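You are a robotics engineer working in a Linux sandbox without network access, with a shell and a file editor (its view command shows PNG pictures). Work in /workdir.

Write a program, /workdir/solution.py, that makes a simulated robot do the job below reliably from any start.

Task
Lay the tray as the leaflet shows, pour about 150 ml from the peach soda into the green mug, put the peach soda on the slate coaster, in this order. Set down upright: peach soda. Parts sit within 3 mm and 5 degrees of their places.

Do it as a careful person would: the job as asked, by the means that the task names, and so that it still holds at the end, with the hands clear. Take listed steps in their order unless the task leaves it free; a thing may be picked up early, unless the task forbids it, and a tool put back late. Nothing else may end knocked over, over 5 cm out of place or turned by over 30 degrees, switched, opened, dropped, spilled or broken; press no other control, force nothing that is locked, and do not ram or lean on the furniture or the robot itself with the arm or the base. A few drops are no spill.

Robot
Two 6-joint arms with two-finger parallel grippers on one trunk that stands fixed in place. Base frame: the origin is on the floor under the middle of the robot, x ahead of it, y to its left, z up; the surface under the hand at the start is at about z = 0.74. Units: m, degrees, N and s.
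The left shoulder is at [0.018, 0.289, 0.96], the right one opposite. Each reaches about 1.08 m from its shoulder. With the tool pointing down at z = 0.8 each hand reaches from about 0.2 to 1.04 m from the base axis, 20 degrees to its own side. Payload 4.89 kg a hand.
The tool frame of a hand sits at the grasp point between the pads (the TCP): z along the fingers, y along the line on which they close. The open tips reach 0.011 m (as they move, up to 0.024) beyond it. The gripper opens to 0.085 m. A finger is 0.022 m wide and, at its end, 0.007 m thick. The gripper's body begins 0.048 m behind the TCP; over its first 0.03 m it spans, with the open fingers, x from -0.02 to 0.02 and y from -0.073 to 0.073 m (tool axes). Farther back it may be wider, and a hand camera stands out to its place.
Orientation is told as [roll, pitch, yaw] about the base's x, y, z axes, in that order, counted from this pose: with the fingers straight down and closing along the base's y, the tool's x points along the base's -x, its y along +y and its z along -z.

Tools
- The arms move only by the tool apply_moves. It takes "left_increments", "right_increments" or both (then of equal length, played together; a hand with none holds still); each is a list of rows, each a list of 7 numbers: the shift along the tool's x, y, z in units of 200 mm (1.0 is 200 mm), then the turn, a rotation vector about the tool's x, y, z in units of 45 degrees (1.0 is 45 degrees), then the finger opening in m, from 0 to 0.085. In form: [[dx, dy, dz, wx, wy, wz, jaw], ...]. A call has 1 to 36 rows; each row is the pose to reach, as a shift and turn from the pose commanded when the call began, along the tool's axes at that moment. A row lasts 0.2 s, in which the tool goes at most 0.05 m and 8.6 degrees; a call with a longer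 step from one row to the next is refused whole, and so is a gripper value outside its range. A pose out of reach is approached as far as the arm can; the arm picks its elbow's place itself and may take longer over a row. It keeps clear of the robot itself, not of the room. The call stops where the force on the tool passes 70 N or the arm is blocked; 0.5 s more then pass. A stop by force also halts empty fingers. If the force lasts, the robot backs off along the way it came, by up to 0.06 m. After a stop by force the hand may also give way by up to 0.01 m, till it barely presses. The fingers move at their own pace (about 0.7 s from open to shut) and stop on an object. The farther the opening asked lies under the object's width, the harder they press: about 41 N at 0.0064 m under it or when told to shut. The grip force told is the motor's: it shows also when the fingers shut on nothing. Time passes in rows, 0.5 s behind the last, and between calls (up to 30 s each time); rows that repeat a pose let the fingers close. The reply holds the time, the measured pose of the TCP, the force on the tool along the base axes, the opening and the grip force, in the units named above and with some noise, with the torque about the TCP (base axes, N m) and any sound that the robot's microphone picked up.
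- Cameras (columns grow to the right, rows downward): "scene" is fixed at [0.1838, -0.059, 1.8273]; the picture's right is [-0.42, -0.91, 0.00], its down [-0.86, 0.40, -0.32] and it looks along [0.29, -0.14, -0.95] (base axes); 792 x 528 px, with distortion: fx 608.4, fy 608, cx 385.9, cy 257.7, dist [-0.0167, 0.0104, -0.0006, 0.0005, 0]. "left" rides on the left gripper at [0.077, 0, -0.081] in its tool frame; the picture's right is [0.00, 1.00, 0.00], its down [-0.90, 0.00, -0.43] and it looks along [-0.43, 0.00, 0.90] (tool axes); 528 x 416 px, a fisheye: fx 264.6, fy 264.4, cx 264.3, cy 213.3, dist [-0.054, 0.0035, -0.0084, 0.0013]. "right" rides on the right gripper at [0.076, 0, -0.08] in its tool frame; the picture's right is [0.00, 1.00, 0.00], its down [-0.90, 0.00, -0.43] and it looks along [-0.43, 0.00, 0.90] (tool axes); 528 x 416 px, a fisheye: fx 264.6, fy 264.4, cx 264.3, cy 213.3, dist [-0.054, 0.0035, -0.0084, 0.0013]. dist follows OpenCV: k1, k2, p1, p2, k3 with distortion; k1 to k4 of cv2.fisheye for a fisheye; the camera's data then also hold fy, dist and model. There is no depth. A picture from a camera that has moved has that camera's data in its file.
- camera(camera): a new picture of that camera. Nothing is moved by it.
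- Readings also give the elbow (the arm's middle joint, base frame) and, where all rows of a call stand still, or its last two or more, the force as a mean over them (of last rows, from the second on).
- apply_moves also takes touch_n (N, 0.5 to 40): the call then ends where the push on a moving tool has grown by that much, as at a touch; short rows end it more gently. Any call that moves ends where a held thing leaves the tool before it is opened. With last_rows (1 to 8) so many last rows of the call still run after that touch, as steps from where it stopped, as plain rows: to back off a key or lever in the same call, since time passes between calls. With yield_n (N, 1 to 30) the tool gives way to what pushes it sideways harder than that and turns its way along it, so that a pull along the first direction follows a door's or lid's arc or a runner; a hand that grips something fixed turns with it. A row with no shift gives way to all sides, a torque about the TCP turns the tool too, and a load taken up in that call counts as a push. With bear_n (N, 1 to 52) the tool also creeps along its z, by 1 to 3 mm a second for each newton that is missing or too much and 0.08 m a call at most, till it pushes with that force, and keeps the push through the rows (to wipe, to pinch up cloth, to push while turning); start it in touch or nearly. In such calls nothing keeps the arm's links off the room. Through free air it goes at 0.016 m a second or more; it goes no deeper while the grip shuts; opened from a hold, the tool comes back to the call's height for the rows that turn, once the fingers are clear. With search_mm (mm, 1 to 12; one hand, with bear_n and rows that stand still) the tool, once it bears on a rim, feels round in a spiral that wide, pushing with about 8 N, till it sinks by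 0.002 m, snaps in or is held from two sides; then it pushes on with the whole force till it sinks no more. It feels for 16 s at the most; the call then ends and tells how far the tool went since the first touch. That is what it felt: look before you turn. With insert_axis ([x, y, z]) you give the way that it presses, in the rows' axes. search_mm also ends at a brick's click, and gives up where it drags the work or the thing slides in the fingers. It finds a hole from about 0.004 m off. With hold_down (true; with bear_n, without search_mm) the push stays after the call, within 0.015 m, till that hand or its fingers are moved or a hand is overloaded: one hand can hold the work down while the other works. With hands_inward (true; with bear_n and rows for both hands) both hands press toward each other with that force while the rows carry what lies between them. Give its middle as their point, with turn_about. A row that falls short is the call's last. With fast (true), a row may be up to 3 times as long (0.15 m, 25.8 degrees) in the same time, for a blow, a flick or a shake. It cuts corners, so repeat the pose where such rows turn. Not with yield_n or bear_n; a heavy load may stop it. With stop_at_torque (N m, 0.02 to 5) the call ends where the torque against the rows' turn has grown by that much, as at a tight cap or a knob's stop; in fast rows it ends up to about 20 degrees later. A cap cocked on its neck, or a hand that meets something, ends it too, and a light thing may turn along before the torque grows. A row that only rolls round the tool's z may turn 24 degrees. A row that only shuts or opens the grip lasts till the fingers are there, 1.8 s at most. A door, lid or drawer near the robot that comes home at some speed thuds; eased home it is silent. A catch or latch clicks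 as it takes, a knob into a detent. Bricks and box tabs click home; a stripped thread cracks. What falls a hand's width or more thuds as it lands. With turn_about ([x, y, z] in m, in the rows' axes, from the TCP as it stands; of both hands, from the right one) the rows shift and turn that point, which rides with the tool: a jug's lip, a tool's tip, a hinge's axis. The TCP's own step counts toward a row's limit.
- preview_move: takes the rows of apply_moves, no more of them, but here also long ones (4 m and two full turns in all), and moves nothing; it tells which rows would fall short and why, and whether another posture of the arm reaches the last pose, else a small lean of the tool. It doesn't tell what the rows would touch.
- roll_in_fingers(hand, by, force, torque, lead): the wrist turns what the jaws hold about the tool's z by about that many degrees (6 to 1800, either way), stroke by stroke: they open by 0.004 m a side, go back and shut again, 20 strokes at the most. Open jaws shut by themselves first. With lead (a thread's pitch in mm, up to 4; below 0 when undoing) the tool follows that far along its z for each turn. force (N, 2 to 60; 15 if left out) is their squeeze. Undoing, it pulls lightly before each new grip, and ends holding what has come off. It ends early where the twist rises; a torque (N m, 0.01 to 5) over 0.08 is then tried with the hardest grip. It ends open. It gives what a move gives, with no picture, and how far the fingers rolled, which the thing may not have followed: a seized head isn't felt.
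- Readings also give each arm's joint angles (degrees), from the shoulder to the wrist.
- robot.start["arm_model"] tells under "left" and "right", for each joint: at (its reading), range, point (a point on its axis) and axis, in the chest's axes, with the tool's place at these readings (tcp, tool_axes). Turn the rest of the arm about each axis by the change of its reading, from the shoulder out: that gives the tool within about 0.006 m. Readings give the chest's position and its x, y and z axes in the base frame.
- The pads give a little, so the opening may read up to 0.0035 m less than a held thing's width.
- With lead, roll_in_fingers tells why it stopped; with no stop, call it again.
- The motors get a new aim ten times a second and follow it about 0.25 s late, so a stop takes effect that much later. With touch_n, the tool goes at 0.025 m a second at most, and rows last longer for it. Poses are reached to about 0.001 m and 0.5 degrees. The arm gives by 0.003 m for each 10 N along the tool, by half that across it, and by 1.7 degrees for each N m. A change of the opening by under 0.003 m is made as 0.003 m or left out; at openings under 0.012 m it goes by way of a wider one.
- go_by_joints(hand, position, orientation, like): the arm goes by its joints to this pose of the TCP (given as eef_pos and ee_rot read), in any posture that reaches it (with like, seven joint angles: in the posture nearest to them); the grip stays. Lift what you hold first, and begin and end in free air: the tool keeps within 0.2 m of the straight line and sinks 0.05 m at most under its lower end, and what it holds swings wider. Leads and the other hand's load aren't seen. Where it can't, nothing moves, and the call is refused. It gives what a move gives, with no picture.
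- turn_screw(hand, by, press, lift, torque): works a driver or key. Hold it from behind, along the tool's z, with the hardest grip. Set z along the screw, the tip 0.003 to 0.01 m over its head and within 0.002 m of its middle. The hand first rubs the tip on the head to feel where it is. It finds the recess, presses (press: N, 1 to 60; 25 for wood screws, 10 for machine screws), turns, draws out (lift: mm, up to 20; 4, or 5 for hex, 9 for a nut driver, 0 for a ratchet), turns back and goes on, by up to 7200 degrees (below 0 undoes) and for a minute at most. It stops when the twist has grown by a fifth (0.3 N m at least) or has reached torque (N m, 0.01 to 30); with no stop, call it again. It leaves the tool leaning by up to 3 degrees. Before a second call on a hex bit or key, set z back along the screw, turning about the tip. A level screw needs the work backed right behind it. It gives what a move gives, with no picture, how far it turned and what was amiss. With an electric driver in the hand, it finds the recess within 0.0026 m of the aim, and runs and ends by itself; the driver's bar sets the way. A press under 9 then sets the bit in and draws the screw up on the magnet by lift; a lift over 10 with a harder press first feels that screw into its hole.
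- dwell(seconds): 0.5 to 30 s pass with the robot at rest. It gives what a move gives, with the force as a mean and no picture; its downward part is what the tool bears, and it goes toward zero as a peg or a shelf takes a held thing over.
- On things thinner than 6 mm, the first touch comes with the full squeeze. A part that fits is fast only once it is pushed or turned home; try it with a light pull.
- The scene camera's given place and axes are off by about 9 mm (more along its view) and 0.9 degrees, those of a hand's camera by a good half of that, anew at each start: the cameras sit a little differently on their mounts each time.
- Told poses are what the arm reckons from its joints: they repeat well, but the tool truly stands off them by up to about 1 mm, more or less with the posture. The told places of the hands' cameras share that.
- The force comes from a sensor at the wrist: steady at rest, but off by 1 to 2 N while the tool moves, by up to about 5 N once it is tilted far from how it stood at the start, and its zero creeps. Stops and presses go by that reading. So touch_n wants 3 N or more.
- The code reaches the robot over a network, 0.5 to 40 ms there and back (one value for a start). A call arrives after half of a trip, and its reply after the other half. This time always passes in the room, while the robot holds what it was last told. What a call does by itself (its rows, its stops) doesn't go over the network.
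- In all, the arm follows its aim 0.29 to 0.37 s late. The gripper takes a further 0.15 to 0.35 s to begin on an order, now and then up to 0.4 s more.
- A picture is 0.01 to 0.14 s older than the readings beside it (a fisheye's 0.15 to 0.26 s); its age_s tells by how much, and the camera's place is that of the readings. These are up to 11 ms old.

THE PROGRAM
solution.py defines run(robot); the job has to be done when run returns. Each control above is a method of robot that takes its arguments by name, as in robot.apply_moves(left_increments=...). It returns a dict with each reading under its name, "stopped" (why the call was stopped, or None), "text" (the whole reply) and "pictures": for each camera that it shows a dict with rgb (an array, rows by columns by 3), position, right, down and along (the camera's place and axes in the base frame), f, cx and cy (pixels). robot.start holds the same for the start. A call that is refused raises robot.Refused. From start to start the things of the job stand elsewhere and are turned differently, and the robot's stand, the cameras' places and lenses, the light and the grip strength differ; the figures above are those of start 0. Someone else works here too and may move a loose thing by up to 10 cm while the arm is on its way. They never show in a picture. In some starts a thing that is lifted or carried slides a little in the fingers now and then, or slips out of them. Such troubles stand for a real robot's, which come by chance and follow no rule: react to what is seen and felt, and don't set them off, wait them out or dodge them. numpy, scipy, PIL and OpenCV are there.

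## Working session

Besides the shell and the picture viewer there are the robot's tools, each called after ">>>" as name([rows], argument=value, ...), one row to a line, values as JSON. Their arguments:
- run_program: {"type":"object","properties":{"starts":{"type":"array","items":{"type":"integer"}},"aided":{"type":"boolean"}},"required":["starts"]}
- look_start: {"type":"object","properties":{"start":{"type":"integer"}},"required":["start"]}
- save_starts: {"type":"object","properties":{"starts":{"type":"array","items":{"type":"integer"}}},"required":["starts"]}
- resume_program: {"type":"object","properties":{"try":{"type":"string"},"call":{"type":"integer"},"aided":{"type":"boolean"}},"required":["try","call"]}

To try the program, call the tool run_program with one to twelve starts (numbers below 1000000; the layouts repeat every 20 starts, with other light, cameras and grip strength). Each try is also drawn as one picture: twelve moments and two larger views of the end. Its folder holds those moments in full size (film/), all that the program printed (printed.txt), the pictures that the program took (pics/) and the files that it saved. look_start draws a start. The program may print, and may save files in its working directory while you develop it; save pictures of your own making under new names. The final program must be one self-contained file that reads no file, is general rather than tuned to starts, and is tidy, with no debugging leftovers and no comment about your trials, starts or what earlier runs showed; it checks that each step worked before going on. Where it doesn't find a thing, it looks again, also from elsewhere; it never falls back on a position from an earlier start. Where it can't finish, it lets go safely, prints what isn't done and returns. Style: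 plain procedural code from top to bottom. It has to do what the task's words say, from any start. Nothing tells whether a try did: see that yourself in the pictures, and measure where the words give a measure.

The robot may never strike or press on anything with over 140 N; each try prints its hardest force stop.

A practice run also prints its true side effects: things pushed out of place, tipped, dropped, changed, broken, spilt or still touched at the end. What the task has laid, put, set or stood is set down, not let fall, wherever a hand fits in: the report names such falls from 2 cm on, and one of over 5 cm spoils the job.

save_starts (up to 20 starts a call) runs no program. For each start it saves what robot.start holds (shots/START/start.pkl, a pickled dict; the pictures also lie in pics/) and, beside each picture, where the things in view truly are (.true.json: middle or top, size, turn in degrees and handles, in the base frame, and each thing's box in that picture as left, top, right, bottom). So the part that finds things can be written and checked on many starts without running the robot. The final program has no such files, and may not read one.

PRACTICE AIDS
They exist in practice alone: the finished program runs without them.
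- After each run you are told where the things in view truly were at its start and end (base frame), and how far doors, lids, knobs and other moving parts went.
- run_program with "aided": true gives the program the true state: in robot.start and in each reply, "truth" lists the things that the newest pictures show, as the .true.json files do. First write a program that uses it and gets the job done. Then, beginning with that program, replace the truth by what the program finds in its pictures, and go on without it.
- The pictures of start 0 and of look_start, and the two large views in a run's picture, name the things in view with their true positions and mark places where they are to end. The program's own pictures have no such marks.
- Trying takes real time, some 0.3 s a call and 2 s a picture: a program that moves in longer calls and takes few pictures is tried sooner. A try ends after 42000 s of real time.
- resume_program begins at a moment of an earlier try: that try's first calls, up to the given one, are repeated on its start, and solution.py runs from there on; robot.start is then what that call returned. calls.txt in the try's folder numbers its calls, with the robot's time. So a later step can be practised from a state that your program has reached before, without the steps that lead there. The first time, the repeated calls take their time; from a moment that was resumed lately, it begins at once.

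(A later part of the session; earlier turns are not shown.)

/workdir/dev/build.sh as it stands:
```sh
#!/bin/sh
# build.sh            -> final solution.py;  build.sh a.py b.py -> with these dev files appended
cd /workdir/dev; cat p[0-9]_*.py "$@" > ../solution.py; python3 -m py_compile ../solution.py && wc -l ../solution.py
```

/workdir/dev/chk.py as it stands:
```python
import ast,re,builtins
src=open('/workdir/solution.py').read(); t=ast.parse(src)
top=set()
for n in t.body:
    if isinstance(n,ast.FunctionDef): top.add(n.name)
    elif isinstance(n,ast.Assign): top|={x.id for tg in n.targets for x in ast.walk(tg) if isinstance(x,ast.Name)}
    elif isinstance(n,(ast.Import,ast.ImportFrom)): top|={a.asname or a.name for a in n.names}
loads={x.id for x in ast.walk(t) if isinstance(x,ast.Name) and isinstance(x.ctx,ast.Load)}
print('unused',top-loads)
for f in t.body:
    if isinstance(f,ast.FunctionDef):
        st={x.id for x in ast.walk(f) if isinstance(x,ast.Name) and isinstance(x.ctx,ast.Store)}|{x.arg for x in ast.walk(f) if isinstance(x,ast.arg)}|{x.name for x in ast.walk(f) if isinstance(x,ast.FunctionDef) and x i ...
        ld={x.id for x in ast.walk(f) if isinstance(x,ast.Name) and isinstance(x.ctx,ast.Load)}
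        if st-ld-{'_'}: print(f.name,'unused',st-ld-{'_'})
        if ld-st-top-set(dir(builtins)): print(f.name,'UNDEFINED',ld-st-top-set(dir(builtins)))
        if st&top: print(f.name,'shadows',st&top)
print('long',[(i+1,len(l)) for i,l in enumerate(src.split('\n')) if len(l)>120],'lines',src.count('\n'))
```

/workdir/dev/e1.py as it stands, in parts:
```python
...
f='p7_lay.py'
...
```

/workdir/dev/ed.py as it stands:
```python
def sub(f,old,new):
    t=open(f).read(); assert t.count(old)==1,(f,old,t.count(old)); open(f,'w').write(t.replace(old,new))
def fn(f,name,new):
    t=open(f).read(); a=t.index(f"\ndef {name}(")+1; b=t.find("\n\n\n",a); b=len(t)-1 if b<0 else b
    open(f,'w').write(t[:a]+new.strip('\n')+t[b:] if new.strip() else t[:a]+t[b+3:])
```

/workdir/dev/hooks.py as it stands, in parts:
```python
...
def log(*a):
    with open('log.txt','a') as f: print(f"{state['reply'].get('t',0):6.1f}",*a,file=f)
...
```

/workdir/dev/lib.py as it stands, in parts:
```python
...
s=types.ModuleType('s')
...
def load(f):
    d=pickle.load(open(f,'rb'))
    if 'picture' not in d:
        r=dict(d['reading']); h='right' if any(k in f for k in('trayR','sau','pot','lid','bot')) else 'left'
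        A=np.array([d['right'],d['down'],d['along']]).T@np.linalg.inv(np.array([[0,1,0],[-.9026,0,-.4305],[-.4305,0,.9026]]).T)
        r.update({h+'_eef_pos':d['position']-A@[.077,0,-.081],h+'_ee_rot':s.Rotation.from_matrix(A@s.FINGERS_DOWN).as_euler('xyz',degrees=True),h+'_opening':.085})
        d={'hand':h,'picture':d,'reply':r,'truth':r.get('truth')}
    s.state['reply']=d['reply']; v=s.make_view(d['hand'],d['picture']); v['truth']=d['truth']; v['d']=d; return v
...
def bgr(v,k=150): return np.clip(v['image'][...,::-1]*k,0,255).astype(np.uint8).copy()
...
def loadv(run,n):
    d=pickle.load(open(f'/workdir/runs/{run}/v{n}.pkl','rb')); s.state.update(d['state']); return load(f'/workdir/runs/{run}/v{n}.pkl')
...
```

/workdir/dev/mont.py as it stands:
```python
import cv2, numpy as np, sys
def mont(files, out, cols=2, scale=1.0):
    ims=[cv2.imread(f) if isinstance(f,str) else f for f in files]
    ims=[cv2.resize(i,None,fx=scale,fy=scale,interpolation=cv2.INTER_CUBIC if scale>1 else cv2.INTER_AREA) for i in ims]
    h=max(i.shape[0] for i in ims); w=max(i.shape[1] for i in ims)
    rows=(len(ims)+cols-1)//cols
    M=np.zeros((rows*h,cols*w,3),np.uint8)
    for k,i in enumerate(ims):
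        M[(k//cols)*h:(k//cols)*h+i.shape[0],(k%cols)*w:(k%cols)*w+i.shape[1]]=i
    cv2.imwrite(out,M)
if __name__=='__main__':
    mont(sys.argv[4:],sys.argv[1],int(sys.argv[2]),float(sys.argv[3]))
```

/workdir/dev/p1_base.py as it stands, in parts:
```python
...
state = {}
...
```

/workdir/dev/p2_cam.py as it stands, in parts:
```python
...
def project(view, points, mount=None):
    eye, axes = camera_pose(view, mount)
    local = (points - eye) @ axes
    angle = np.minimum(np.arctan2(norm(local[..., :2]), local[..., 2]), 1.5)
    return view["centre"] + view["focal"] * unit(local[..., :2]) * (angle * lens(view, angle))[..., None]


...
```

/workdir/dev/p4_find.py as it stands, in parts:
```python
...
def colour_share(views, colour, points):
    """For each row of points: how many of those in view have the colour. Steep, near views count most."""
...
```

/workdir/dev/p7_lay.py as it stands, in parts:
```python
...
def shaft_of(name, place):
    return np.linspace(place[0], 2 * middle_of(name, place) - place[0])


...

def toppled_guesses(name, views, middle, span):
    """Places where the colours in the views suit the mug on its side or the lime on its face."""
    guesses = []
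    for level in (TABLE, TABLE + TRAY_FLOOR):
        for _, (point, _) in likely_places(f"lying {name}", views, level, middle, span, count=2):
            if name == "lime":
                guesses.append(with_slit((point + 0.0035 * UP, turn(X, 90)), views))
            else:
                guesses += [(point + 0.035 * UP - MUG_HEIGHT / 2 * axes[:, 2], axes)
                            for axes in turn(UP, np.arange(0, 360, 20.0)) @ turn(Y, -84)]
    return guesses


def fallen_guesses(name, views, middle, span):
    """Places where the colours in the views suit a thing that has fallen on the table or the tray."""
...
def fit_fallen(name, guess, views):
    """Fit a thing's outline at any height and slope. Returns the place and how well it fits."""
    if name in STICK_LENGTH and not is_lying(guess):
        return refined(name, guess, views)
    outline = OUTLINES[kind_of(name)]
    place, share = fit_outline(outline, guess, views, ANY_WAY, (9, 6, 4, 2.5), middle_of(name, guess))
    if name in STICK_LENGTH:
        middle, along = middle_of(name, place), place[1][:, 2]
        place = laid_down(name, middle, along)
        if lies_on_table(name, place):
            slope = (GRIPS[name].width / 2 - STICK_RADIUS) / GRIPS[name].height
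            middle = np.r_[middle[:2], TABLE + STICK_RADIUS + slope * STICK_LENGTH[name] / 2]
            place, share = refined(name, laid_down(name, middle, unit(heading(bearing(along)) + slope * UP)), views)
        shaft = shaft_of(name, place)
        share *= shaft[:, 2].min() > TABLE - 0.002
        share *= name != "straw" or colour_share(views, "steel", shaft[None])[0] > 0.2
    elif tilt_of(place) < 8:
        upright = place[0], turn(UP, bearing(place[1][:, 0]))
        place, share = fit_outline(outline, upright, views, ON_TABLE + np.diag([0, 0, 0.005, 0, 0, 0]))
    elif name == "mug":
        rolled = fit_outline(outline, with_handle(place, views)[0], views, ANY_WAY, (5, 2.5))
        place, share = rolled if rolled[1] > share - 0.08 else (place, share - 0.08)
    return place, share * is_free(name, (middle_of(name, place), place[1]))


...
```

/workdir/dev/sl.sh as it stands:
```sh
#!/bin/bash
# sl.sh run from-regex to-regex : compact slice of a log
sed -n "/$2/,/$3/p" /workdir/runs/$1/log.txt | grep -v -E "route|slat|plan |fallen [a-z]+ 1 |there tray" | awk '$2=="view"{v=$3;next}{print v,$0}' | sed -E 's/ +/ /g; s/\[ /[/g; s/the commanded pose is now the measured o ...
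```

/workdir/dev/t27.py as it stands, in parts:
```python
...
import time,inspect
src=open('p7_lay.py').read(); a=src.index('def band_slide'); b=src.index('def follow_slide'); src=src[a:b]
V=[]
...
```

>>> run_program(starts=[170,171,172,173], aided=true)

```text
start 170: the program ran to its end; ended at 963 s after 409 calls; force stops 0; side effects: none; picture: runs/034_start170/film.png
truly, at the start (base frame, m): cork saucer middle [0.369, 0.151, 0.748], turned 154.0 degrees; cork saucer middle [0.347, -0.059, 0.748], turned -174.0 degrees; green mug middle [0.387, 0.266, 0.784], turned -2.0 degrees; lime slice middle [0.374, 0.364, 0.78], turned 36.0 degrees; olive pot middle [0.476, -0.429, 0.765], turned 44.0 degrees; olive pot lid middle [0.579, -0.257, 0.756], turned 28.0 degrees; steel straw middle [0.671, 0.245, 0.826], turned -73.0 degrees; stirrer middle [0.643, 0.341, 0.816], turned -73.0 degrees; olive pick middle [0.657, 0.293, 0.792], turned -73.0 degrees; peach soda middle [0.477, -0.317, 0.847], turned -68.0 degrees; slate coaster top [0.619, -0.387, 0.748], turned -69.0 degrees; straw block middle [0.657, 0.293, 0.758], turned -73.0 degrees
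truly, at the end (base frame, m): cork saucer middle [0.523, 0.072, 0.757], turned 123.0 degrees; cork saucer middle [0.522, -0.072, 0.757], turned -158.0 degrees; green mug middle [0.523, 0.089, 0.797], turned 85.0 degrees; lime slice middle [0.555, 0.065, 0.841], turned -18.0 degrees; olive pot middle [0.523, -0.072, 0.778], turned 14.0 degrees; olive pot lid middle [0.522, -0.073, 0.811], turned 101.0 degrees; steel straw middle [0.606, 0.079, 0.764], turned 162.0 degrees; stirrer middle [0.601, -0.001, 0.825], turned -19.0 degrees; olive pick middle [0.602, -0.131, 0.802], turned 138.0 degrees; peach soda middle [0.621, -0.385, 0.855], turned -154.0 degrees; slate coaster top [0.619, -0.387, 0.748], turned -69.0 degrees; bottle cap middle [0.363, -0.464, 0.748], turned 174.0 degrees
drops ['straw', 'stirrer', 'pick']
The straw slipped out of the fingers.
FAILED straw the straw could not be gripped
The stirrer slipped out of the fingers.
The pick slipped out of the fingers.
About 150 ml are in the mug.
The tray is laid, the soda is poured and the bottle stands on the coaster.

start 171: the program ran to its end; ended at 751 s after 332 calls; force stops 0; side effects: none; picture: runs/034_start171/film.png
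truly, at the start (base frame, m): cork saucer middle [0.562, 0.312, 0.748], turned 47.0 degrees; cork saucer middle [0.462, -0.203, 0.748], turned 170.0 degrees; green mug middle [0.867, 0.396, 0.784], turned 60.0 degrees; lime slice middle [0.475, 0.493, 0.78], turned -29.0 degrees; olive pot middle [0.654, -0.227, 0.765], turned -43.0 degrees; olive pot lid middle [0.511, -0.412, 0.756], turned -64.0 degrees; steel straw middle [0.661, 0.3, 0.826], turned -91.0 degrees; stirrer middle [0.662, 0.4, 0.816], turned -91.0 degrees; olive pick middle [0.661, 0.35, 0.792], turned -91.0 degrees; peach soda middle [0.467, 0.07, 0.847], turned -53.0 degrees; slate coaster top [0.69, -0.359, 0.748], turned 162.0 degrees; garnish dish middle [0.506, 0.476, 0.76], turned -119.0 degrees; straw block middle [0.661, 0.35, 0.758], turned -91.0 degrees
truly, at the end (base frame, m): cork saucer middle [0.623, 0.122, 0.757], turned 17.0 degrees; cork saucer middle [0.623, -0.023, 0.757], turned -174.0 degrees; green mug middle [0.622, 0.14, 0.797], turned 90.0 degrees; lime slice middle [0.656, 0.122, 0.841], turned -1.0 degrees; olive pot middle [0.623, -0.023, 0.778], turned -37.0 degrees; olive pot lid middle [0.623, -0.024, 0.811], turned -33.0 degrees; steel straw middle [0.7, 0.18, 0.835], turned -75.0 degrees; stirrer middle [0.746, 0.124, 0.747], turned -171.0 degrees; olive pick middle [0.7, -0.08, 0.802], turned 14.0 degrees; peach soda middle [0.689, -0.36, 0.855], turned -105.0 degrees; slate coaster top [0.69, -0.359, 0.748], turned 162.0 degrees; garnish dish middle [0.506, 0.476, 0.76], turned -119.0 degrees
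drops ['straw', 'stirrer', 'pick']
The straw slipped out of the fingers.
The stirrer slipped out of the fingers.
FAILED stirrer the stirrer lies where no hand can take it
The pick slipped out of the fingers.
The pick slipped out of the fingers.
About 150 ml are in the mug.
The tray is laid, the soda is poured and the bottle stands on the coaster.

start 172: the program ran to its end; ended at 917 s after 430 calls; force stops 0; side effects: none; picture: runs/034_start172/film.png
truly, at the start (base frame, m): cork saucer middle [0.622, 0.633, 0.748], turned -175.0 degrees; cork saucer middle [0.508, 0.143, 0.748], turned -69.0 degrees; green mug middle [0.668, 0.407, 0.784], turned 138.0 degrees; lime slice middle [0.484, 0.477, 0.78], turned -24.0 degrees; olive pot middle [0.491, -0.096, 0.765], turned 96.0 degrees; olive pot lid middle [0.702, -0.066, 0.756], turned 101.0 degrees; steel straw middle [0.878, 0.391, 0.826], turned -94.0 degrees; stirrer middle [0.886, 0.49, 0.816], turned -94.0 degrees; olive pick middle [0.882, 0.441, 0.792], turned -94.0 degrees; peach soda middle [0.543, -0.282, 0.847], turned 59.0 degrees; slate coaster top [0.704, -0.237, 0.748], turned -56.0 degrees; garnish dish middle [0.517, 0.463, 0.76], turned -114.0 degrees
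truly, at the end (base frame, m): cork saucer middle [0.672, 0.222, 0.757], turned -175.0 degrees; cork saucer middle [0.673, 0.077, 0.757], turned -97.0 degrees; green mug middle [0.673, 0.239, 0.797], turned 90.0 degrees; lime slice middle [0.708, 0.222, 0.841], turned 0.0 degrees; olive pot middle [0.673, 0.078, 0.778], turned 96.0 degrees; olive pot lid middle [0.673, 0.077, 0.811], turned 46.0 degrees; steel straw middle [0.751, 0.279, 0.835], turned 150.0 degrees; stirrer middle [0.751, 0.15, 0.825], turned 123.0 degrees; olive pick middle [0.751, 0.02, 0.801], turned 34.0 degrees; peach soda middle [0.706, -0.237, 0.855], turned 73.0 degrees; slate coaster top [0.704, -0.237, 0.748], turned -56.0 degrees; short slat middle [0.495, -0.89, 0.765], turned -90.0 degrees; short slat middle [0.555, -0.89, 0.765], turned -90.0 degrees; garnish dish middle [0.517, 0.463, 0.76], turned -114.0 degrees
drops ['straw', 'stirrer', 'pick']
The right saucer slipped out of the fingers.
The straw slipped out of the fingers.
The stirrer slipped out of the fingers.
The stirrer slipped out of the fingers.
The pick slipped out of the fingers.
About 150 ml are in the mug.
The tray is laid, the soda is poured and the bottle stands on the coaster.

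start 173: the program ran to its end; ended at 925 s after 416 calls; force stops 0; side effects: none; picture: runs/034_start173/film.png
truly, at the start (base frame, m): cork saucer middle [0.496, 0.312, 0.748], turned 175.0 degrees; cork saucer middle [0.455, -0.048, 0.748], turned -4.0 degrees; green mug middle [0.625, 0.389, 0.784], turned 76.0 degrees; lime slice middle [0.468, 0.423, 0.78], turned 21.0 degrees; olive pot middle [0.593, -0.192, 0.765], turned -171.0 degrees; olive pot lid middle [0.771, -0.246, 0.756], turned -90.0 degrees; steel straw middle [0.745, 0.293, 0.826], turned -87.0 degrees; stirrer middle [0.74, 0.393, 0.816], turned -87.0 degrees; olive pick middle [0.742, 0.343, 0.792], turned -87.0 degrees; peach soda middle [0.546, -0.37, 0.847], turned -175.0 degrees; slate coaster top [0.704, -0.363, 0.748], turned -96.0 degrees; drinks tray middle [0.64, 0.05, 0.76], turned -90.0 degrees
truly, at the end (base frame, m): cork saucer middle [0.623, 0.123, 0.757], turned 115.0 degrees; cork saucer middle [0.623, -0.021, 0.757], turned -5.0 degrees; green mug middle [0.622, 0.14, 0.797], turned 90.0 degrees; lime slice middle [0.657, 0.123, 0.841], turned -1.0 degrees; olive pot middle [0.623, -0.022, 0.778], turned -158.0 degrees; olive pot lid middle [0.623, -0.022, 0.811], turned -90.0 degrees; steel straw middle [0.701, 0.18, 0.835], turned 90.0 degrees; stirrer middle [0.701, 0.05, 0.825], turned -163.0 degrees; olive pick middle [0.701, -0.079, 0.801], turned 15.0 degrees; peach soda middle [0.702, -0.363, 0.855], turned -144.0 degrees; slate coaster top [0.704, -0.363, 0.748], turned -96.0 degrees
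drops ['straw', 'stirrer', 'pick']
The straw slipped out of the fingers.
The stirrer slipped out of the fingers.
The pick slipped out of the fingers.
About 150 ml are in the mug.
The tray is laid, the soda is poured and the bottle stands on the coaster.
```

```bash
cd /workdir/dev; ./sl.sh 034_start170 "SITS mug" "FAILED" 170 | grep -v "jaw" | cut -c1-190 | tail -70
```

```text
 153.5 SITS mug 0.19 [0.4 0.2 0.4] tilt 0.0
v23 161.6 there pot q 0.86 [476.6 -428.7 765. ] tilt 0.0 yaw -0.0 | err [0.6 0.3 0. ] ttilt 0
v24 163.2 there pot q 0.68 [476.7 -429.2 765. ] tilt 0.0 yaw -0.0 | err [0.7 -0.2 0. ] ttilt 0
v24 166.2 move right off [0.4 0.3 -0. ] F [0.5 0.2 0.2] 
v25 176.8 load pot q 1.00 d [0. 0. 0.] [525.3 -71.3 815.5] tilt 0.3 yaw 30.3 | err [0.3 0.7 -0.5] ttilt 0
v25 179.0 move right off [-0.4 -0.3 -0.4] F [-0.7 -0.4 -1.1] 
v25 181.8 move right off [0.1 -0.3 7.8] F [-0.3 -0.1 0.7] TOUCH 
v25 181.8 lower [0.1 -0.3 -0.2] [30.3 -0.2 0. ]
v26 185.7 there pot q 0.76 [523.3 -71.9 777.9] tilt 0.0 yaw 29.9 | err [0.3 0.1 -0.1] ttilt 0
v26 185.7 SITS pot 0.23 [-0. -0.5 -0.5] tilt 0.0
v27 195.5 there lime q 0.90 [373.3 364.7 780. ] tilt 0.0 yaw 36.2 | err [-0.7 0.7 0. ] ttilt 0 tyaw 36.0
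v28 197.1 there lime q 0.90 [373.2 364.6 780. ] tilt 0.0 yaw 35.9 | err [-0.8 0.6 0. ] ttilt 0 tyaw 36.0
v28 200.1 move left off [0.2 -0. 0. ] F [-0.1 0.7 0.8] 
v29 211.4 load lime q 1.00 d [0. 0. 0.] [560. 74.2 891.5] tilt 0.3 yaw 0.3 | err [0. 0.2 -0.5] ttilt 0 tyaw 0.0
v29 211.4 there mug q 0.85 [523.1 89.5 797.3] tilt 0.0 yaw 89.7 | err [-0.9 0.5 0.3] ttilt 0 tyaw 90.0
v29 213.6 move left off [0.6 -0.1 -0.3] F [0.4 -0.2 1.1] 
v29 217.6 move left off [0. 0.3 1.2] F [0.2 0.3 4.8] 
v29 217.6 lower [0. 0.3 -0.8] [-0.2 -0.4 0. ]
v30 221.2 there lime q 0.90 [558. 72.3 841.3] tilt 0.0 yaw 0.3 | err [-0. 0.3 0.3] ttilt 1 tyaw 0.0
v30 221.2 SITS lime 0.17 [-0.2 0.4 0.2] tilt 0.0
v31 226.7 there lid q 0.69 [577.8 -258. 756. ] tilt 0.0 yaw -10.3 | err [-1.2 -1. 0. ] ttilt 0
v32 228.2 there lid q 0.78 [578. -257.8 756. ] tilt 0.0 yaw -13.3 | err [-1. -0.8 0. ] ttilt 0
v32 231.2 move left off [-0.4 0.2 0.3] F [-0.3 0.6 0.7] 
v33 239.5 load lid q 0.78 d [0. 0. 0.] [522.4 -72.4 843.1] tilt 0.3 yaw -45.1 | err [0.4 -0.4 0.1] ttilt 0
v33 241.5 move left off [0. 0.2 -0.8] F [0.5 0.8 0.2] 
v33 244.0 move left off [0.1 -0.6 8.3] F [0.9 0.8 1. ] TOUCH 
v33 244.0 lower [0.1 -0.6 0.3] [-45.1 -0.1 0. ]
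v33 253.5 move left off [0.2 0.1 5. ] F [-0.3 0.2 1. ] TOUCH 
v33 256.9 lid down [522.3 -73.5 810.3] tilt 0.0 yaw -45.1 | err [0.3 -0.5 -0.7] ttilt 0
v34 256.9 there lid q 0.97 [521.7 -73.7 810.3] tilt 0.0 yaw -45.1 | err [-0.3 -0.7 -0.7] ttilt 0
v34 256.9 SITS lid 0.31 [-0.5 -0.8 -0.2] tilt 0.0
v35 260.7 there straw q 1.00 [671. 245.5 826. ] tilt 0.2 yaw 16.6 | err [0. 0.5 -0. ] ttilt 0
v36 262.5 there straw q 1.00 [671.4 245.4 826. ] tilt 0.2 yaw 16.3 | err [0.4 0.4 -0. ] ttilt 0
v36 265.5 move left off [0.9 0.1 -0.4] F [-0.3 0.6 0.8] 
v36 270.0 !!DROPPING straw 3
v36 273.7 !!SLID straw [-15.3 -46.2 122.8] ttilt 94
v36 273.7 move left off [-0.1 0.2 0.9] F [0.8 0.1 0.2] 
v41 296.5 !!fallen straw 3 None
v45 324.9 !!fallen straw 3 [458. -746.4 744. ] tilt 90.0 yaw 0.0 | err [-146. -826.4 -20. ] ttilt 94
v46 337.4 there straw q 0.42 [464.1 -745.4 744. ] tilt 90.0 yaw 0.0 | err [-139.9 -825.4 -20. ] ttilt 94
v47 338.9 there straw q 0.48 [456.6 -745.6 744. ] tilt 90.0 yaw 0.0 | err [-147.4 -825.6 -20. ] ttilt 94
v47 342.1 move right off [0.2 -0.7 0.1] F [-0.4 0.4 0.2] 
v48 356.3 there straw q 0.44 [461.1 -745.3 744. ] tilt 90.0 yaw 0.0 | err [-142.9 -825.3 -20. ] ttilt 94
v49 357.9 !!NOT there straw q 0.19 [461.1 -745.3 744. ] tilt 90.0 yaw 0.0 | err [-142.9 -825.3 -20. ] ttilt 94
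v53 378.5 !!fallen straw 3 None
v57 403.6 !!fallen straw 3 [606.4 81.2 763.5] tilt 90.6 yaw -104.4 | err [2.4 1.2 -0.5] ttilt 94
v57 403.6 !!lay in the open straw
v57 431.2 move right off [0.9 -0.6 -0.5] F [0.7 -0.8 0.6] 
v58 444.0 !!MOVED lime slice [558. 68. 841.] [0.555, 0.065, 0.841] 1
v61 466.6 !!fallen straw 3 None
v65 489.5 !!fallen straw 3 None
v69 516.7 !!fallen straw 3 [513.3 -746.5 744. ] tilt 90.0 yaw 0.0 | err [-92.7 -825.5 -20. ] ttilt 94
v70 523.0 there straw q 0.50 [509.7 -745.5 744. ] tilt 90.0 yaw 0.0 | err [-96.3 -824.5 -20. ] ttilt 94
v71 524.6 there straw q 0.50 [512.4 -745. 744. ] tilt 90.0 yaw 0.0 | err [-93.6 -824. -20. ] ttilt 94
v71 527.5 move right off [0.3 -0.6 0.3] F [0. 0.5 0.1] 
v72 541.0 there straw q 0.42 [512.4 -745.4 744. ] tilt 90.0 yaw 0.0 | err [-93.6 -824.4 -20. ] ttilt 94
v73 542.5 there straw q 0.48 [518.7 -745.2 744. ] tilt 90.0 yaw 0.0 | err [-87.3 -824.2 -20. ] ttilt 94
v73 545.7 move right off [0.6 -0.4 -0.5] F [0.2 0.8 0.6] 
v74 554.4 there straw q 0.35 [518.7 -745.6 744. ] tilt 90.0 yaw 0.0 | err [-87.3 -824.6 -20. ] ttilt 94
v75 555.9 there straw q 0.44 [514.7 -745.2 744. ] tilt 90.0 yaw 0.0 | err [-91.3 -824.2 -20. ] ttilt 94
v75 558.9 move right off [-0.1 -0.1 0.2] F [-0.3 0.7 0.3] 
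v75 565.5 !!FAILED straw the straw could not be gripped
```

```bash
cd /workdir/dev && ./sl.sh 034_start171 "DROPPING stirrer" "FAILED" 170 | cut -c1-190 | tail -20; grep -h "slipped\|left the tool" /workdir/runs/034_start17[12]/log.txt | cut -c1-200
```

```text
 389.1 !!DROPPING stirrer 7
 393.6 !!SLID stirrer [-3.4 -15. 188.8] ttilt 88
 393.6 move left off [40.3 88.7 59. ] F [0.5 -0.6 -0.2] 
v60 410.4 !!fallen stirrer 3 [743.7 125.1 746.7] tilt 87.8 yaw -83.2 | err [-1.3 1.1 -0.3] ttilt 88
v60 410.4 !!lay in the open stirrer
v60 410.4 !!FAILED stirrer the stirrer lies where no hand can take it
 605.4   move right off [-0.9  0.1 -0.3] F [-1.8 -3.1  2.3]  !!stopped in row 4 (right hand): the held thing left the tool; the commanded pose is now the measured one
  93.3   move right off [-56.4  22.2  20.8] F [0.2 0.2 0.4]  !!stopped in row 5 (right hand): the held thing left the tool; the commanded pose is now the measured one
 513.2   move left off [38.2 99.2 60.3] F [-0.3 -0.5  0. ]  !!heard: thud stopped in row 11 (left hand): the held thing left the tool; the commanded pose is now the measured one
```

```bash
cd /workdir/dev && cat lib.py | head -60; cat > /tmp/q.py <<'E'
import pickle
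for n in (36,37,38,39,40,41,54,55,56,57,58,59):
    d=pickle.load(open(f'/workdir/runs/034_start170/v{n}.pkl','rb'))
    print(n,[(t['name'][:9],t['centre'],t['yaw']) for t in d['truth'] if t['name'] in('green mug','lime slice','steel straw')])
E
python3 /tmp/q.py
```

```text
import glob,pickle,sys,types,os
import numpy as np, cv2
np.set_printoptions(suppress=True,precision=2,linewidth=220)
s=types.ModuleType('s')
exec(compile(''.join(open(f).read() for f in sorted(glob.glob('/workdir/dev/p[0-9]_*.py'))),'sol','exec'),s.__dict__)
s.state.update(mount={h:np.zeros(6) for h in s.HANDS},things={},pose={},jaw={})
def load(f):
    d=pickle.load(open(f,'rb'))
    if 'picture' not in d:
        r=dict(d['reading']); h='right' if any(k in f for k in('trayR','sau','pot','lid','bot')) else 'left'
        A=np.array([d['right'],d['down'],d['along']]).T@np.linalg.inv(np.array([[0,1,0],[-.9026,0,-.4305],[-.4305,0,.9026]]).T)
        r.update({h+'_eef_pos':d['position']-A@[.077,0,-.081],h+'_ee_rot':s.Rotation.from_matrix(A@s.FINGERS_DOWN).as_euler('xyz',degrees=True),h+'_opening':.085})
        d={'hand':h,'picture':d,'reply':r,'truth':r.get('truth')}
    s.state['reply']=d['reply']; v=s.make_view(d['hand'],d['picture']); v['truth']=d['truth']; v['d']=d; return v
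def truths(views):
    T={}
    for v in views:
        for t in v['truth'] or []:
            if 'centre' in t: T[(t['name'],round(t['centre'][1],1) if 'saucer' in t['name'] else 0)]=t
    return list(T.values())
def bgr(v,k=150): return np.clip(v['image'][...,::-1]*k,0,255).astype(np.uint8).copy()
def draw(v,curves,centre,half=60,k=5,gain=1.6):
    u=s.project(v,centre).astype(int); x0,y0=max(u[0]-half,0),max(u[1]-half,0)
    im=cv2.resize(cv2.convertScaleAbs(v['d']['picture']['rgb'][y0:y0+2*half,x0:x0+2*half,::-1],alpha=gain),None,fx=k,fy=k,interpolation=cv2.INTER_CUBIC)
    for P,col in curves:
        for p in (s.project(v,P)-[x0,y0]+0.5)*k: cv2.circle(im,(int(p[0]),int(p[1])),1+(k>3),col,-1)
    return im
def mount0():
    c=pickle.load(open('/workdir/dev/cal0.pkl','rb')); s.state['mount']={'left':np.array(c[0])[:6],'right':np.array(c[1])[:6]}
def outline_pts(v,outline,place): return place[0]+outline((s.camera_pose(v)[0]-place[0])@place[1])[:,0]@place[1].T
from mont import mont
def loadv(run,n):
    d=pickle.load(open(f'/workdir/runs/{run}/v{n}.pkl','rb')); s.state.update(d['state']); return load(f'/workdir/runs/{run}/v{n}.pkl')
def views_before(run,pat):
    import re
    out=[];n=None
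    for l in open(f'/workdir/runs/{run}/log.txt'):
        m=re.search(r'view v(\d+)',l)
        if m: n=int(m.group(1))
        elif re.search(pat,l) and n not in out: out.append(n)
    return out
def tru(v,name): return [t for t in v['truth'] if t['name']==name and 'centre' in t][0]
def drops(pat='014_*'):
    import re
    for d in sorted(glob.glob('/workdir/runs/'+pat)):
        for l in open(d+'/log.txt'):
            m=re.search(r'view v(\d+)',l)
            if m: n=int(m.group(1))
            if '!!FAILED' in l: name=re.search(r'FAILED (\w+ saucer|\w+)',l).group(1)
            if '!!lies' in l: yield d.split('/')[-1],n,name,eval(l.split('!!lies')[1])
def parts(hand,poses):
    _, end, knuckle, wrist, facing = s.arm_joints(hand, poses)
    out = end - s.arm_base(hand)
    fold = s.SIDE[hand] * (s.tool_axes(poses)[:, :, 2] * s.heading(facing + 90)).sum(1)
    return np.array([s.norm(out),(out * s.heading(facing)).sum(1),np.minimum(wrist[:, 0], knuckle[:, 0]),fold,poses[:, 3] - facing]).T
def loadpic(run,stem,ref,opening=.085):
    """view from an unhooked run's picture; ref = a view of the same hand from a hooked run of the same start"""
    import json
    c=json.load(open(f'/workdir/runs/{run}/pics/{stem}.json')); c['rgb']=cv2.imread(f'/workdir/runs/{run}/pics/{stem}.png')[...,::-1].copy(); h=ref['hand']
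    s.state['reply']=dict(ref['d']['reply']); v=s.make_view(h,c); v['tool']=s.combined(v['told'],s.relative(ref['told'],ref['tool'])); v['opening']=opening; v['d']={'picture':c}; return v
36 [('green mug', [0.524, 0.089, 0.797], 90.0), ('lime slic', [0.558, 0.072, 0.841], 0.0), ('steel str', [0.671, 0.245, 0.826], -73.0)]
37 [('green mug', [0.524, 0.089, 0.797], 90.0), ('lime slic', [0.558, 0.068, 0.841], -14.0), ('steel str', [0.604, 0.08, 0.764], 3.0)]
38 [('green mug', [0.524, 0.089, 0.797], 90.0), ('lime slic', [0.558, 0.068, 0.841], -14.0), ('steel str', [0.604, 0.08, 0.764], 3.0)]
39 [('green mug', [0.524, 0.089, 0.797], 90.0), ('lime slic', [0.558, 0.068, 0.841], -14.0), ('steel str', [0.604, 0.08, 0.764], 3.0)]
40 [('green mug', [0.524, 0.089, 0.797], 90.0), ('lime slic', [0.558, 0.068, 0.841], -14.0), ('steel str', [0.604, 0.08, 0.764], 3.0)]
41 [('green mug', [0.524, 0.089, 0.797], 90.0), ('lime slic', [0.558, 0.068, 0.841], -14.0), ('steel str', [0.604, 0.08, 0.764], 3.0)]
54 [('green mug', [0.524, 0.089, 0.797], 90.0), ('lime slic', [0.558, 0.068, 0.841], -14.0), ('steel str', [0.604, 0.08, 0.764], 3.0)]
55 [('green mug', [0.524, 0.089, 0.797], 90.0), ('lime slic', [0.558, 0.068, 0.841], -14.0), ('steel str', [0.604, 0.08, 0.764], 3.0)]
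56 [('green mug', [0.524, 0.089, 0.797], 90.0), ('lime slic', [0.558, 0.068, 0.841], -14.0), ('steel str', [0.604, 0.08, 0.764], 3.0)]
57 [('green mug', [0.524, 0.089, 0.797], 90.0), ('lime slic', [0.558, 0.068, 0.841], -14.0), ('steel str', [0.604, 0.08, 0.764], 3.0)]
58 [('green mug', [0.523, 0.089, 0.797], 85.0), ('lime slic', [0.555, 0.065, 0.841], -18.0), ('steel str', [0.606, 0.079, 0.764], 162.0)]
59 [('green mug', [0.523, 0.089, 0.797], 85.0), ('lime slic', [0.555, 0.065, 0.841], -18.0), ('steel str', [0.606, 0.079, 0.764], 162.0)]
```

```bash
cd /workdir/dev; cat > t37.py <<'E'
from lib import *
ims=[]
for n,p in ((44,(.458,-.7464,.744)),(47,(.458,-.7464,.744)),(39,(.604,.08,.764)),(40,(.604,.08,.764))):
    v=loadv('034_start170',n); im=bgr(v); u=s.project(v,np.array(p)).astype(int); cv2.circle(im,tuple(int(x) for x in u),6,(0,0,255),1); ims.append(im)
cv2.imwrite('/tmp/a1.png',np.vstack([np.hstack(ims[:2]),np.hstack(ims[2:])]))
E
OMP_NUM_THREADS=1 python3 t37.py
```

```text
(no output)
```

View /tmp/a1.png

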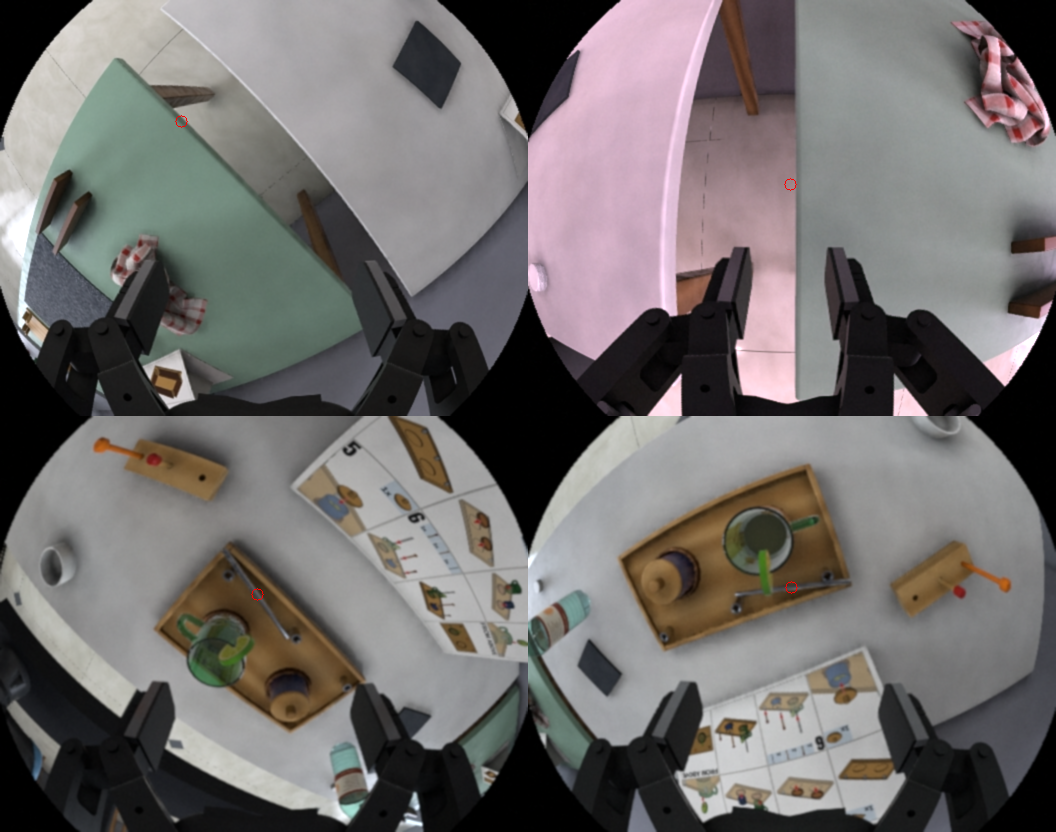

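```bash
cd /workdir/dev; cat > t38.py <<'E'
from lib import *
import re
for d in sorted(glob.glob('/workdir/runs/*/log.txt')):
    run=d.split('/')[-2]
    for l in open(d):
        m=re.search(r'view v(\d+)',l)
        if m: n=int(m.group(1))
        m=re.search(r'!!fallen straw 3 \[(.*?)\] tilt (\S+) yaw (\S+)(.*)',l)
        if m and float(m.group(2))>45:
            mid=np.array([float(x) for x in m.group(1).split()])/1000
            views=[loadv(run,k) for k in (n-2,n-1,n)]
            s.state['things'].pop('straw',None)
            g=[p for p in s.fallen_guesses('straw',views,mid[:2],0.04)]
            if not g: print(run,n,'no guess',m.group(4)); continue
            place,share=max([s.fit_fallen('straw',p,views) for p in g],key=lambda f:f[1])
            sh=s.shaft_of('straw',place); L=sh[-1]-sh[0]
            print(run,n,round(share,2),s.colour_share(views,'steel',np.stack([sh,sh+1.05*L,sh-1.05*L])),m.group(4),flush=True)
E
OMP_NUM_THREADS=1 timeout 550 python3 t38.py
```

```text
017_start100 38 0.59 [0.44 0.   0.  ]  | err [-1.  -1.4 -0.6] ttilt 94
017_start100 44 0.79 [0.36 0.   0.  ]  | err [ 0.4 -0.6  1.3] ttilt 94
017_start100 49 0.52 [0.56 0.02 0.  ]  | err [-0.8 -0.7  0.9] ttilt 94
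017_start100 59 0.61 [0.46 0.   0.  ]  | err [-1.2 -1.  -0.5] ttilt 94
017_start100 67 0.69 [0.56 0.   0.04]  | err [-0.4 -0.6  0.4] ttilt 105
017_start101 40 0.66 [0.5  0.04 0.  ]  | err [-0.6 -1.3 -0.1] ttilt 90
017_start101 44 0.74 [0.83 0.   0.  ]  | err [-1.1 -0.  -0.1] ttilt 90
017_start101 50 0.75 [0.79 0.   0.  ]  | err [-0.6  0.8 -0. ] ttilt 90
017_start101 56 0.76 [0.8 0.  0. ]  | err [-1.1  0.3  0.2] ttilt 90
017_start101 61 0.77 [0.81 0.   0.  ]  | err [-1.   0.2  0.6] ttilt 90
017_start101 66 0.66 [0.78 0.   0.  ]  | err [-0.9 -0.   0.4] ttilt 90
017_start101 72 1.0 [0.29 0.   0.  ]  | err [-0.  -0.5  3.9] ttilt 90
017_start104 38 0.67 [0.45 0.   0.  ]  | err [-1.2 -0.7 -6.6] ttilt 86
017_start105 38 0.78 [0.68 0.   0.  ]  | err [-0.3  1.3  0.5] ttilt 96
017_start105 42 0.74 [0.71 0.07 0.  ]  | err [ 0.1  2.  -0.4] ttilt 90
017_start105 48 0.76 [0.66 0.06 0.  ]  | err [-0.1  1.7 -1. ] ttilt 90
017_start105 53 0.79 [0.68 0.06 0.  ]  | err [-0.1  1.9  0.4] ttilt 90
017_start105 59 0.8 [0.72 0.05 0.  ]  | err [0.  1.8 0.8] ttilt 90
017_start105 65 0.81 [0.73 0.07 0.  ]  | err [-0.   1.9 -0.4] ttilt 90
017_start105 70 0.81 [0.74 0.07 0.  ]  | err [ 0.   2.1 -0.5] ttilt 90
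017_start106 40 0.67 [0.73 0.01 0.  ]  | err [ 0.4 -0.3 -0.4] ttilt 94
017_start106 44 0.77 [0.64 0.   0.  ]  | err [ 0.2 -0.3  0.6] ttilt 90
017_start106 50 0.82 [0.66 0.   0.03]  | err [ 0.2 -0.1  0.2] ttilt 90
017_start107 38 0.83 [0.7  0.05 0.  ]  | err [ 0.7 -0.6  0.2] ttilt 90
017_start108 38 0.78 [0.76 0.   0.  ]  | err [ 1.9 -0.7  5.2] ttilt 90
017_start108 50 0.0 [0.13 0.01 0.03]  | err [  5.1 -16.7   5.6] ttilt 90
017_start109 42 0.64 [0.65 0.19 0.  ]  | err [-1.4 -0.3 -2. ] ttilt 90
018_start110 40 0.77 [0.66 0.   0.02]  | err [ 0.9  0.6 -0.4] ttilt 95
018_start110 44 0.0 [0.19 0.   0.  ]  | err [ 3.3 -2.6  0. ] ttilt 90
018_start111 38 0.78 [0.72 0.   0.04]  | err [ 0.3 -0.8  1.1] ttilt 95
018_start111 42 0.89 [0.89 0.01 0.  ]  | err [ 0.9 -0.2  0. ] ttilt 90
018_start112 50 0.64 [0.43 0.   0.  ]  | err [0.1 1.4 0. ] ttilt 90
018_start114 38 0.85 [0.61 0.   0.05]  | err [-0.4  0.5  1.3] ttilt 91
018_start114 42 0.81 [0.76 0.03 0.  ]  | err [1.6 0.7 0. ] ttilt 90
018_start115 44 0.81 [0.91 0.   0.  ]  | err [-0.1  1.1  1.1] ttilt 90
018_start115 48 0.84 [0.28 0.   0.  ]  | err [0.6 1.8 0. ] ttilt 90
018_start116 38 0.75 [0.63 0.   0.  ]  | err [-0.7  0.5 -0. ] ttilt 95
018_start116 42 0.81 [0.79 0.   0.01]  | err [-1.7  1.1  0. ] ttilt 90
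018_start116 48 0.78 [0.79 0.   0.  ]  | err [-0.4 -0.   0. ] ttilt 90
018_start116 56 0.72 [0.68 0.   0.03]  | err [-1.6  0.9  0. ] ttilt 90
018_start117 38 0.53 [0.45 0.05 0.  ]  | err [-1.3 -0.4  0. ] ttilt 90
018_start117 42 0.65 [0.36 0.08 0.03]  | err [-0.5 -0.6  0. ] ttilt 90
018_start117 46 0.81 [0.73 0.   0.01]  | err [ 0.6 -1.8  0. ] ttilt 90
018_start118 54 0.7 [0.47 0.01 0.  ]  | err [ 0.2 -0.9  0. ] ttilt 90
018_start119 47 0.81 [0.87 0.01 0.  ]  | err [0.2 0.9 0.8] ttilt 90
018_start119 51 0.76 [0.85 0.   0.  ]  | err [-0.2  0.5  1.2] ttilt 90
018_start119 55 0.88 [0.35 0.   0.  ]  | err [3.8 0.1 0. ] ttilt 90
034_start170 45 0.58 [0.39 0.12 0.03]  | err [-146.  -826.4  -20. ] ttilt 94
034_start170 57 0.61 [0.74 0.   0.  ]  | err [ 2.4  1.2 -0.5] ttilt 94
034_start170 69 0.69 [0.33 0.32 0.02]  | err [ -92.7 -825.5  -20. ] ttilt 94
034_start171 38 0.78 [0.5 0.  0. ]  | err [-0.6  0.2  1.3] ttilt 96
034_start171 42 0.82 [0.78 0.   0.  ]  | err [-0.7 -0.2  0. ] ttilt 90
034_start172 48 0.61 [0.52 0.   0.01]  | err [-0.6  0.4  0. ] ttilt 90
034_start172 52 0.78 [0.71 0.   0.02]  | err [0.3 0.9 0. ] ttilt 90
034_start173 39 0.69 [0.38 0.   0.  ]  | err [-0.9  0.7  1.2] ttilt 78
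034_start173 43 0.77 [0.74 0.   0.  ]  | err [-1.1 -0.8  0. ] ttilt 90
```

```bash
cd /workdir/dev && python3 - <<'E'
from ed import *
sub('p7_lay.py','''        share *= name != "straw" or colour_share(views, "steel", shaft[None])[0] > 0.2
''','''        share *= name != "straw" or stripe_ends_with(shaft, views)
''')
sub('p7_lay.py','''def toppled_guesses(''','''def stripe_ends_with(shaft, views):
    """Whether a steel stripe shows along a shaft and, unlike the edge of a table, does not run on beyond it."""
    beyond = 1.05 * (shaft[-1] - shaft[0])
    return colour_share(views, "steel", np.stack([shaft, shaft + beyond, shaft - beyond])) @ [1, -1.5, -1.5] > 0.18


def toppled_guesses(''')
E
grep -n "stripe_ends_with" p7_lay.py; ./build.sh && python3 chk.py
```

```text
129:def stripe_ends_with(shaft, views):
178:        share *= name != "straw" or stripe_ends_with(shaft, views)
1941 ../solution.py
unused {'run'}
pads_outline unused {'eye'}
run UNDEFINED {'trouble'}
long [] lines 1941
```

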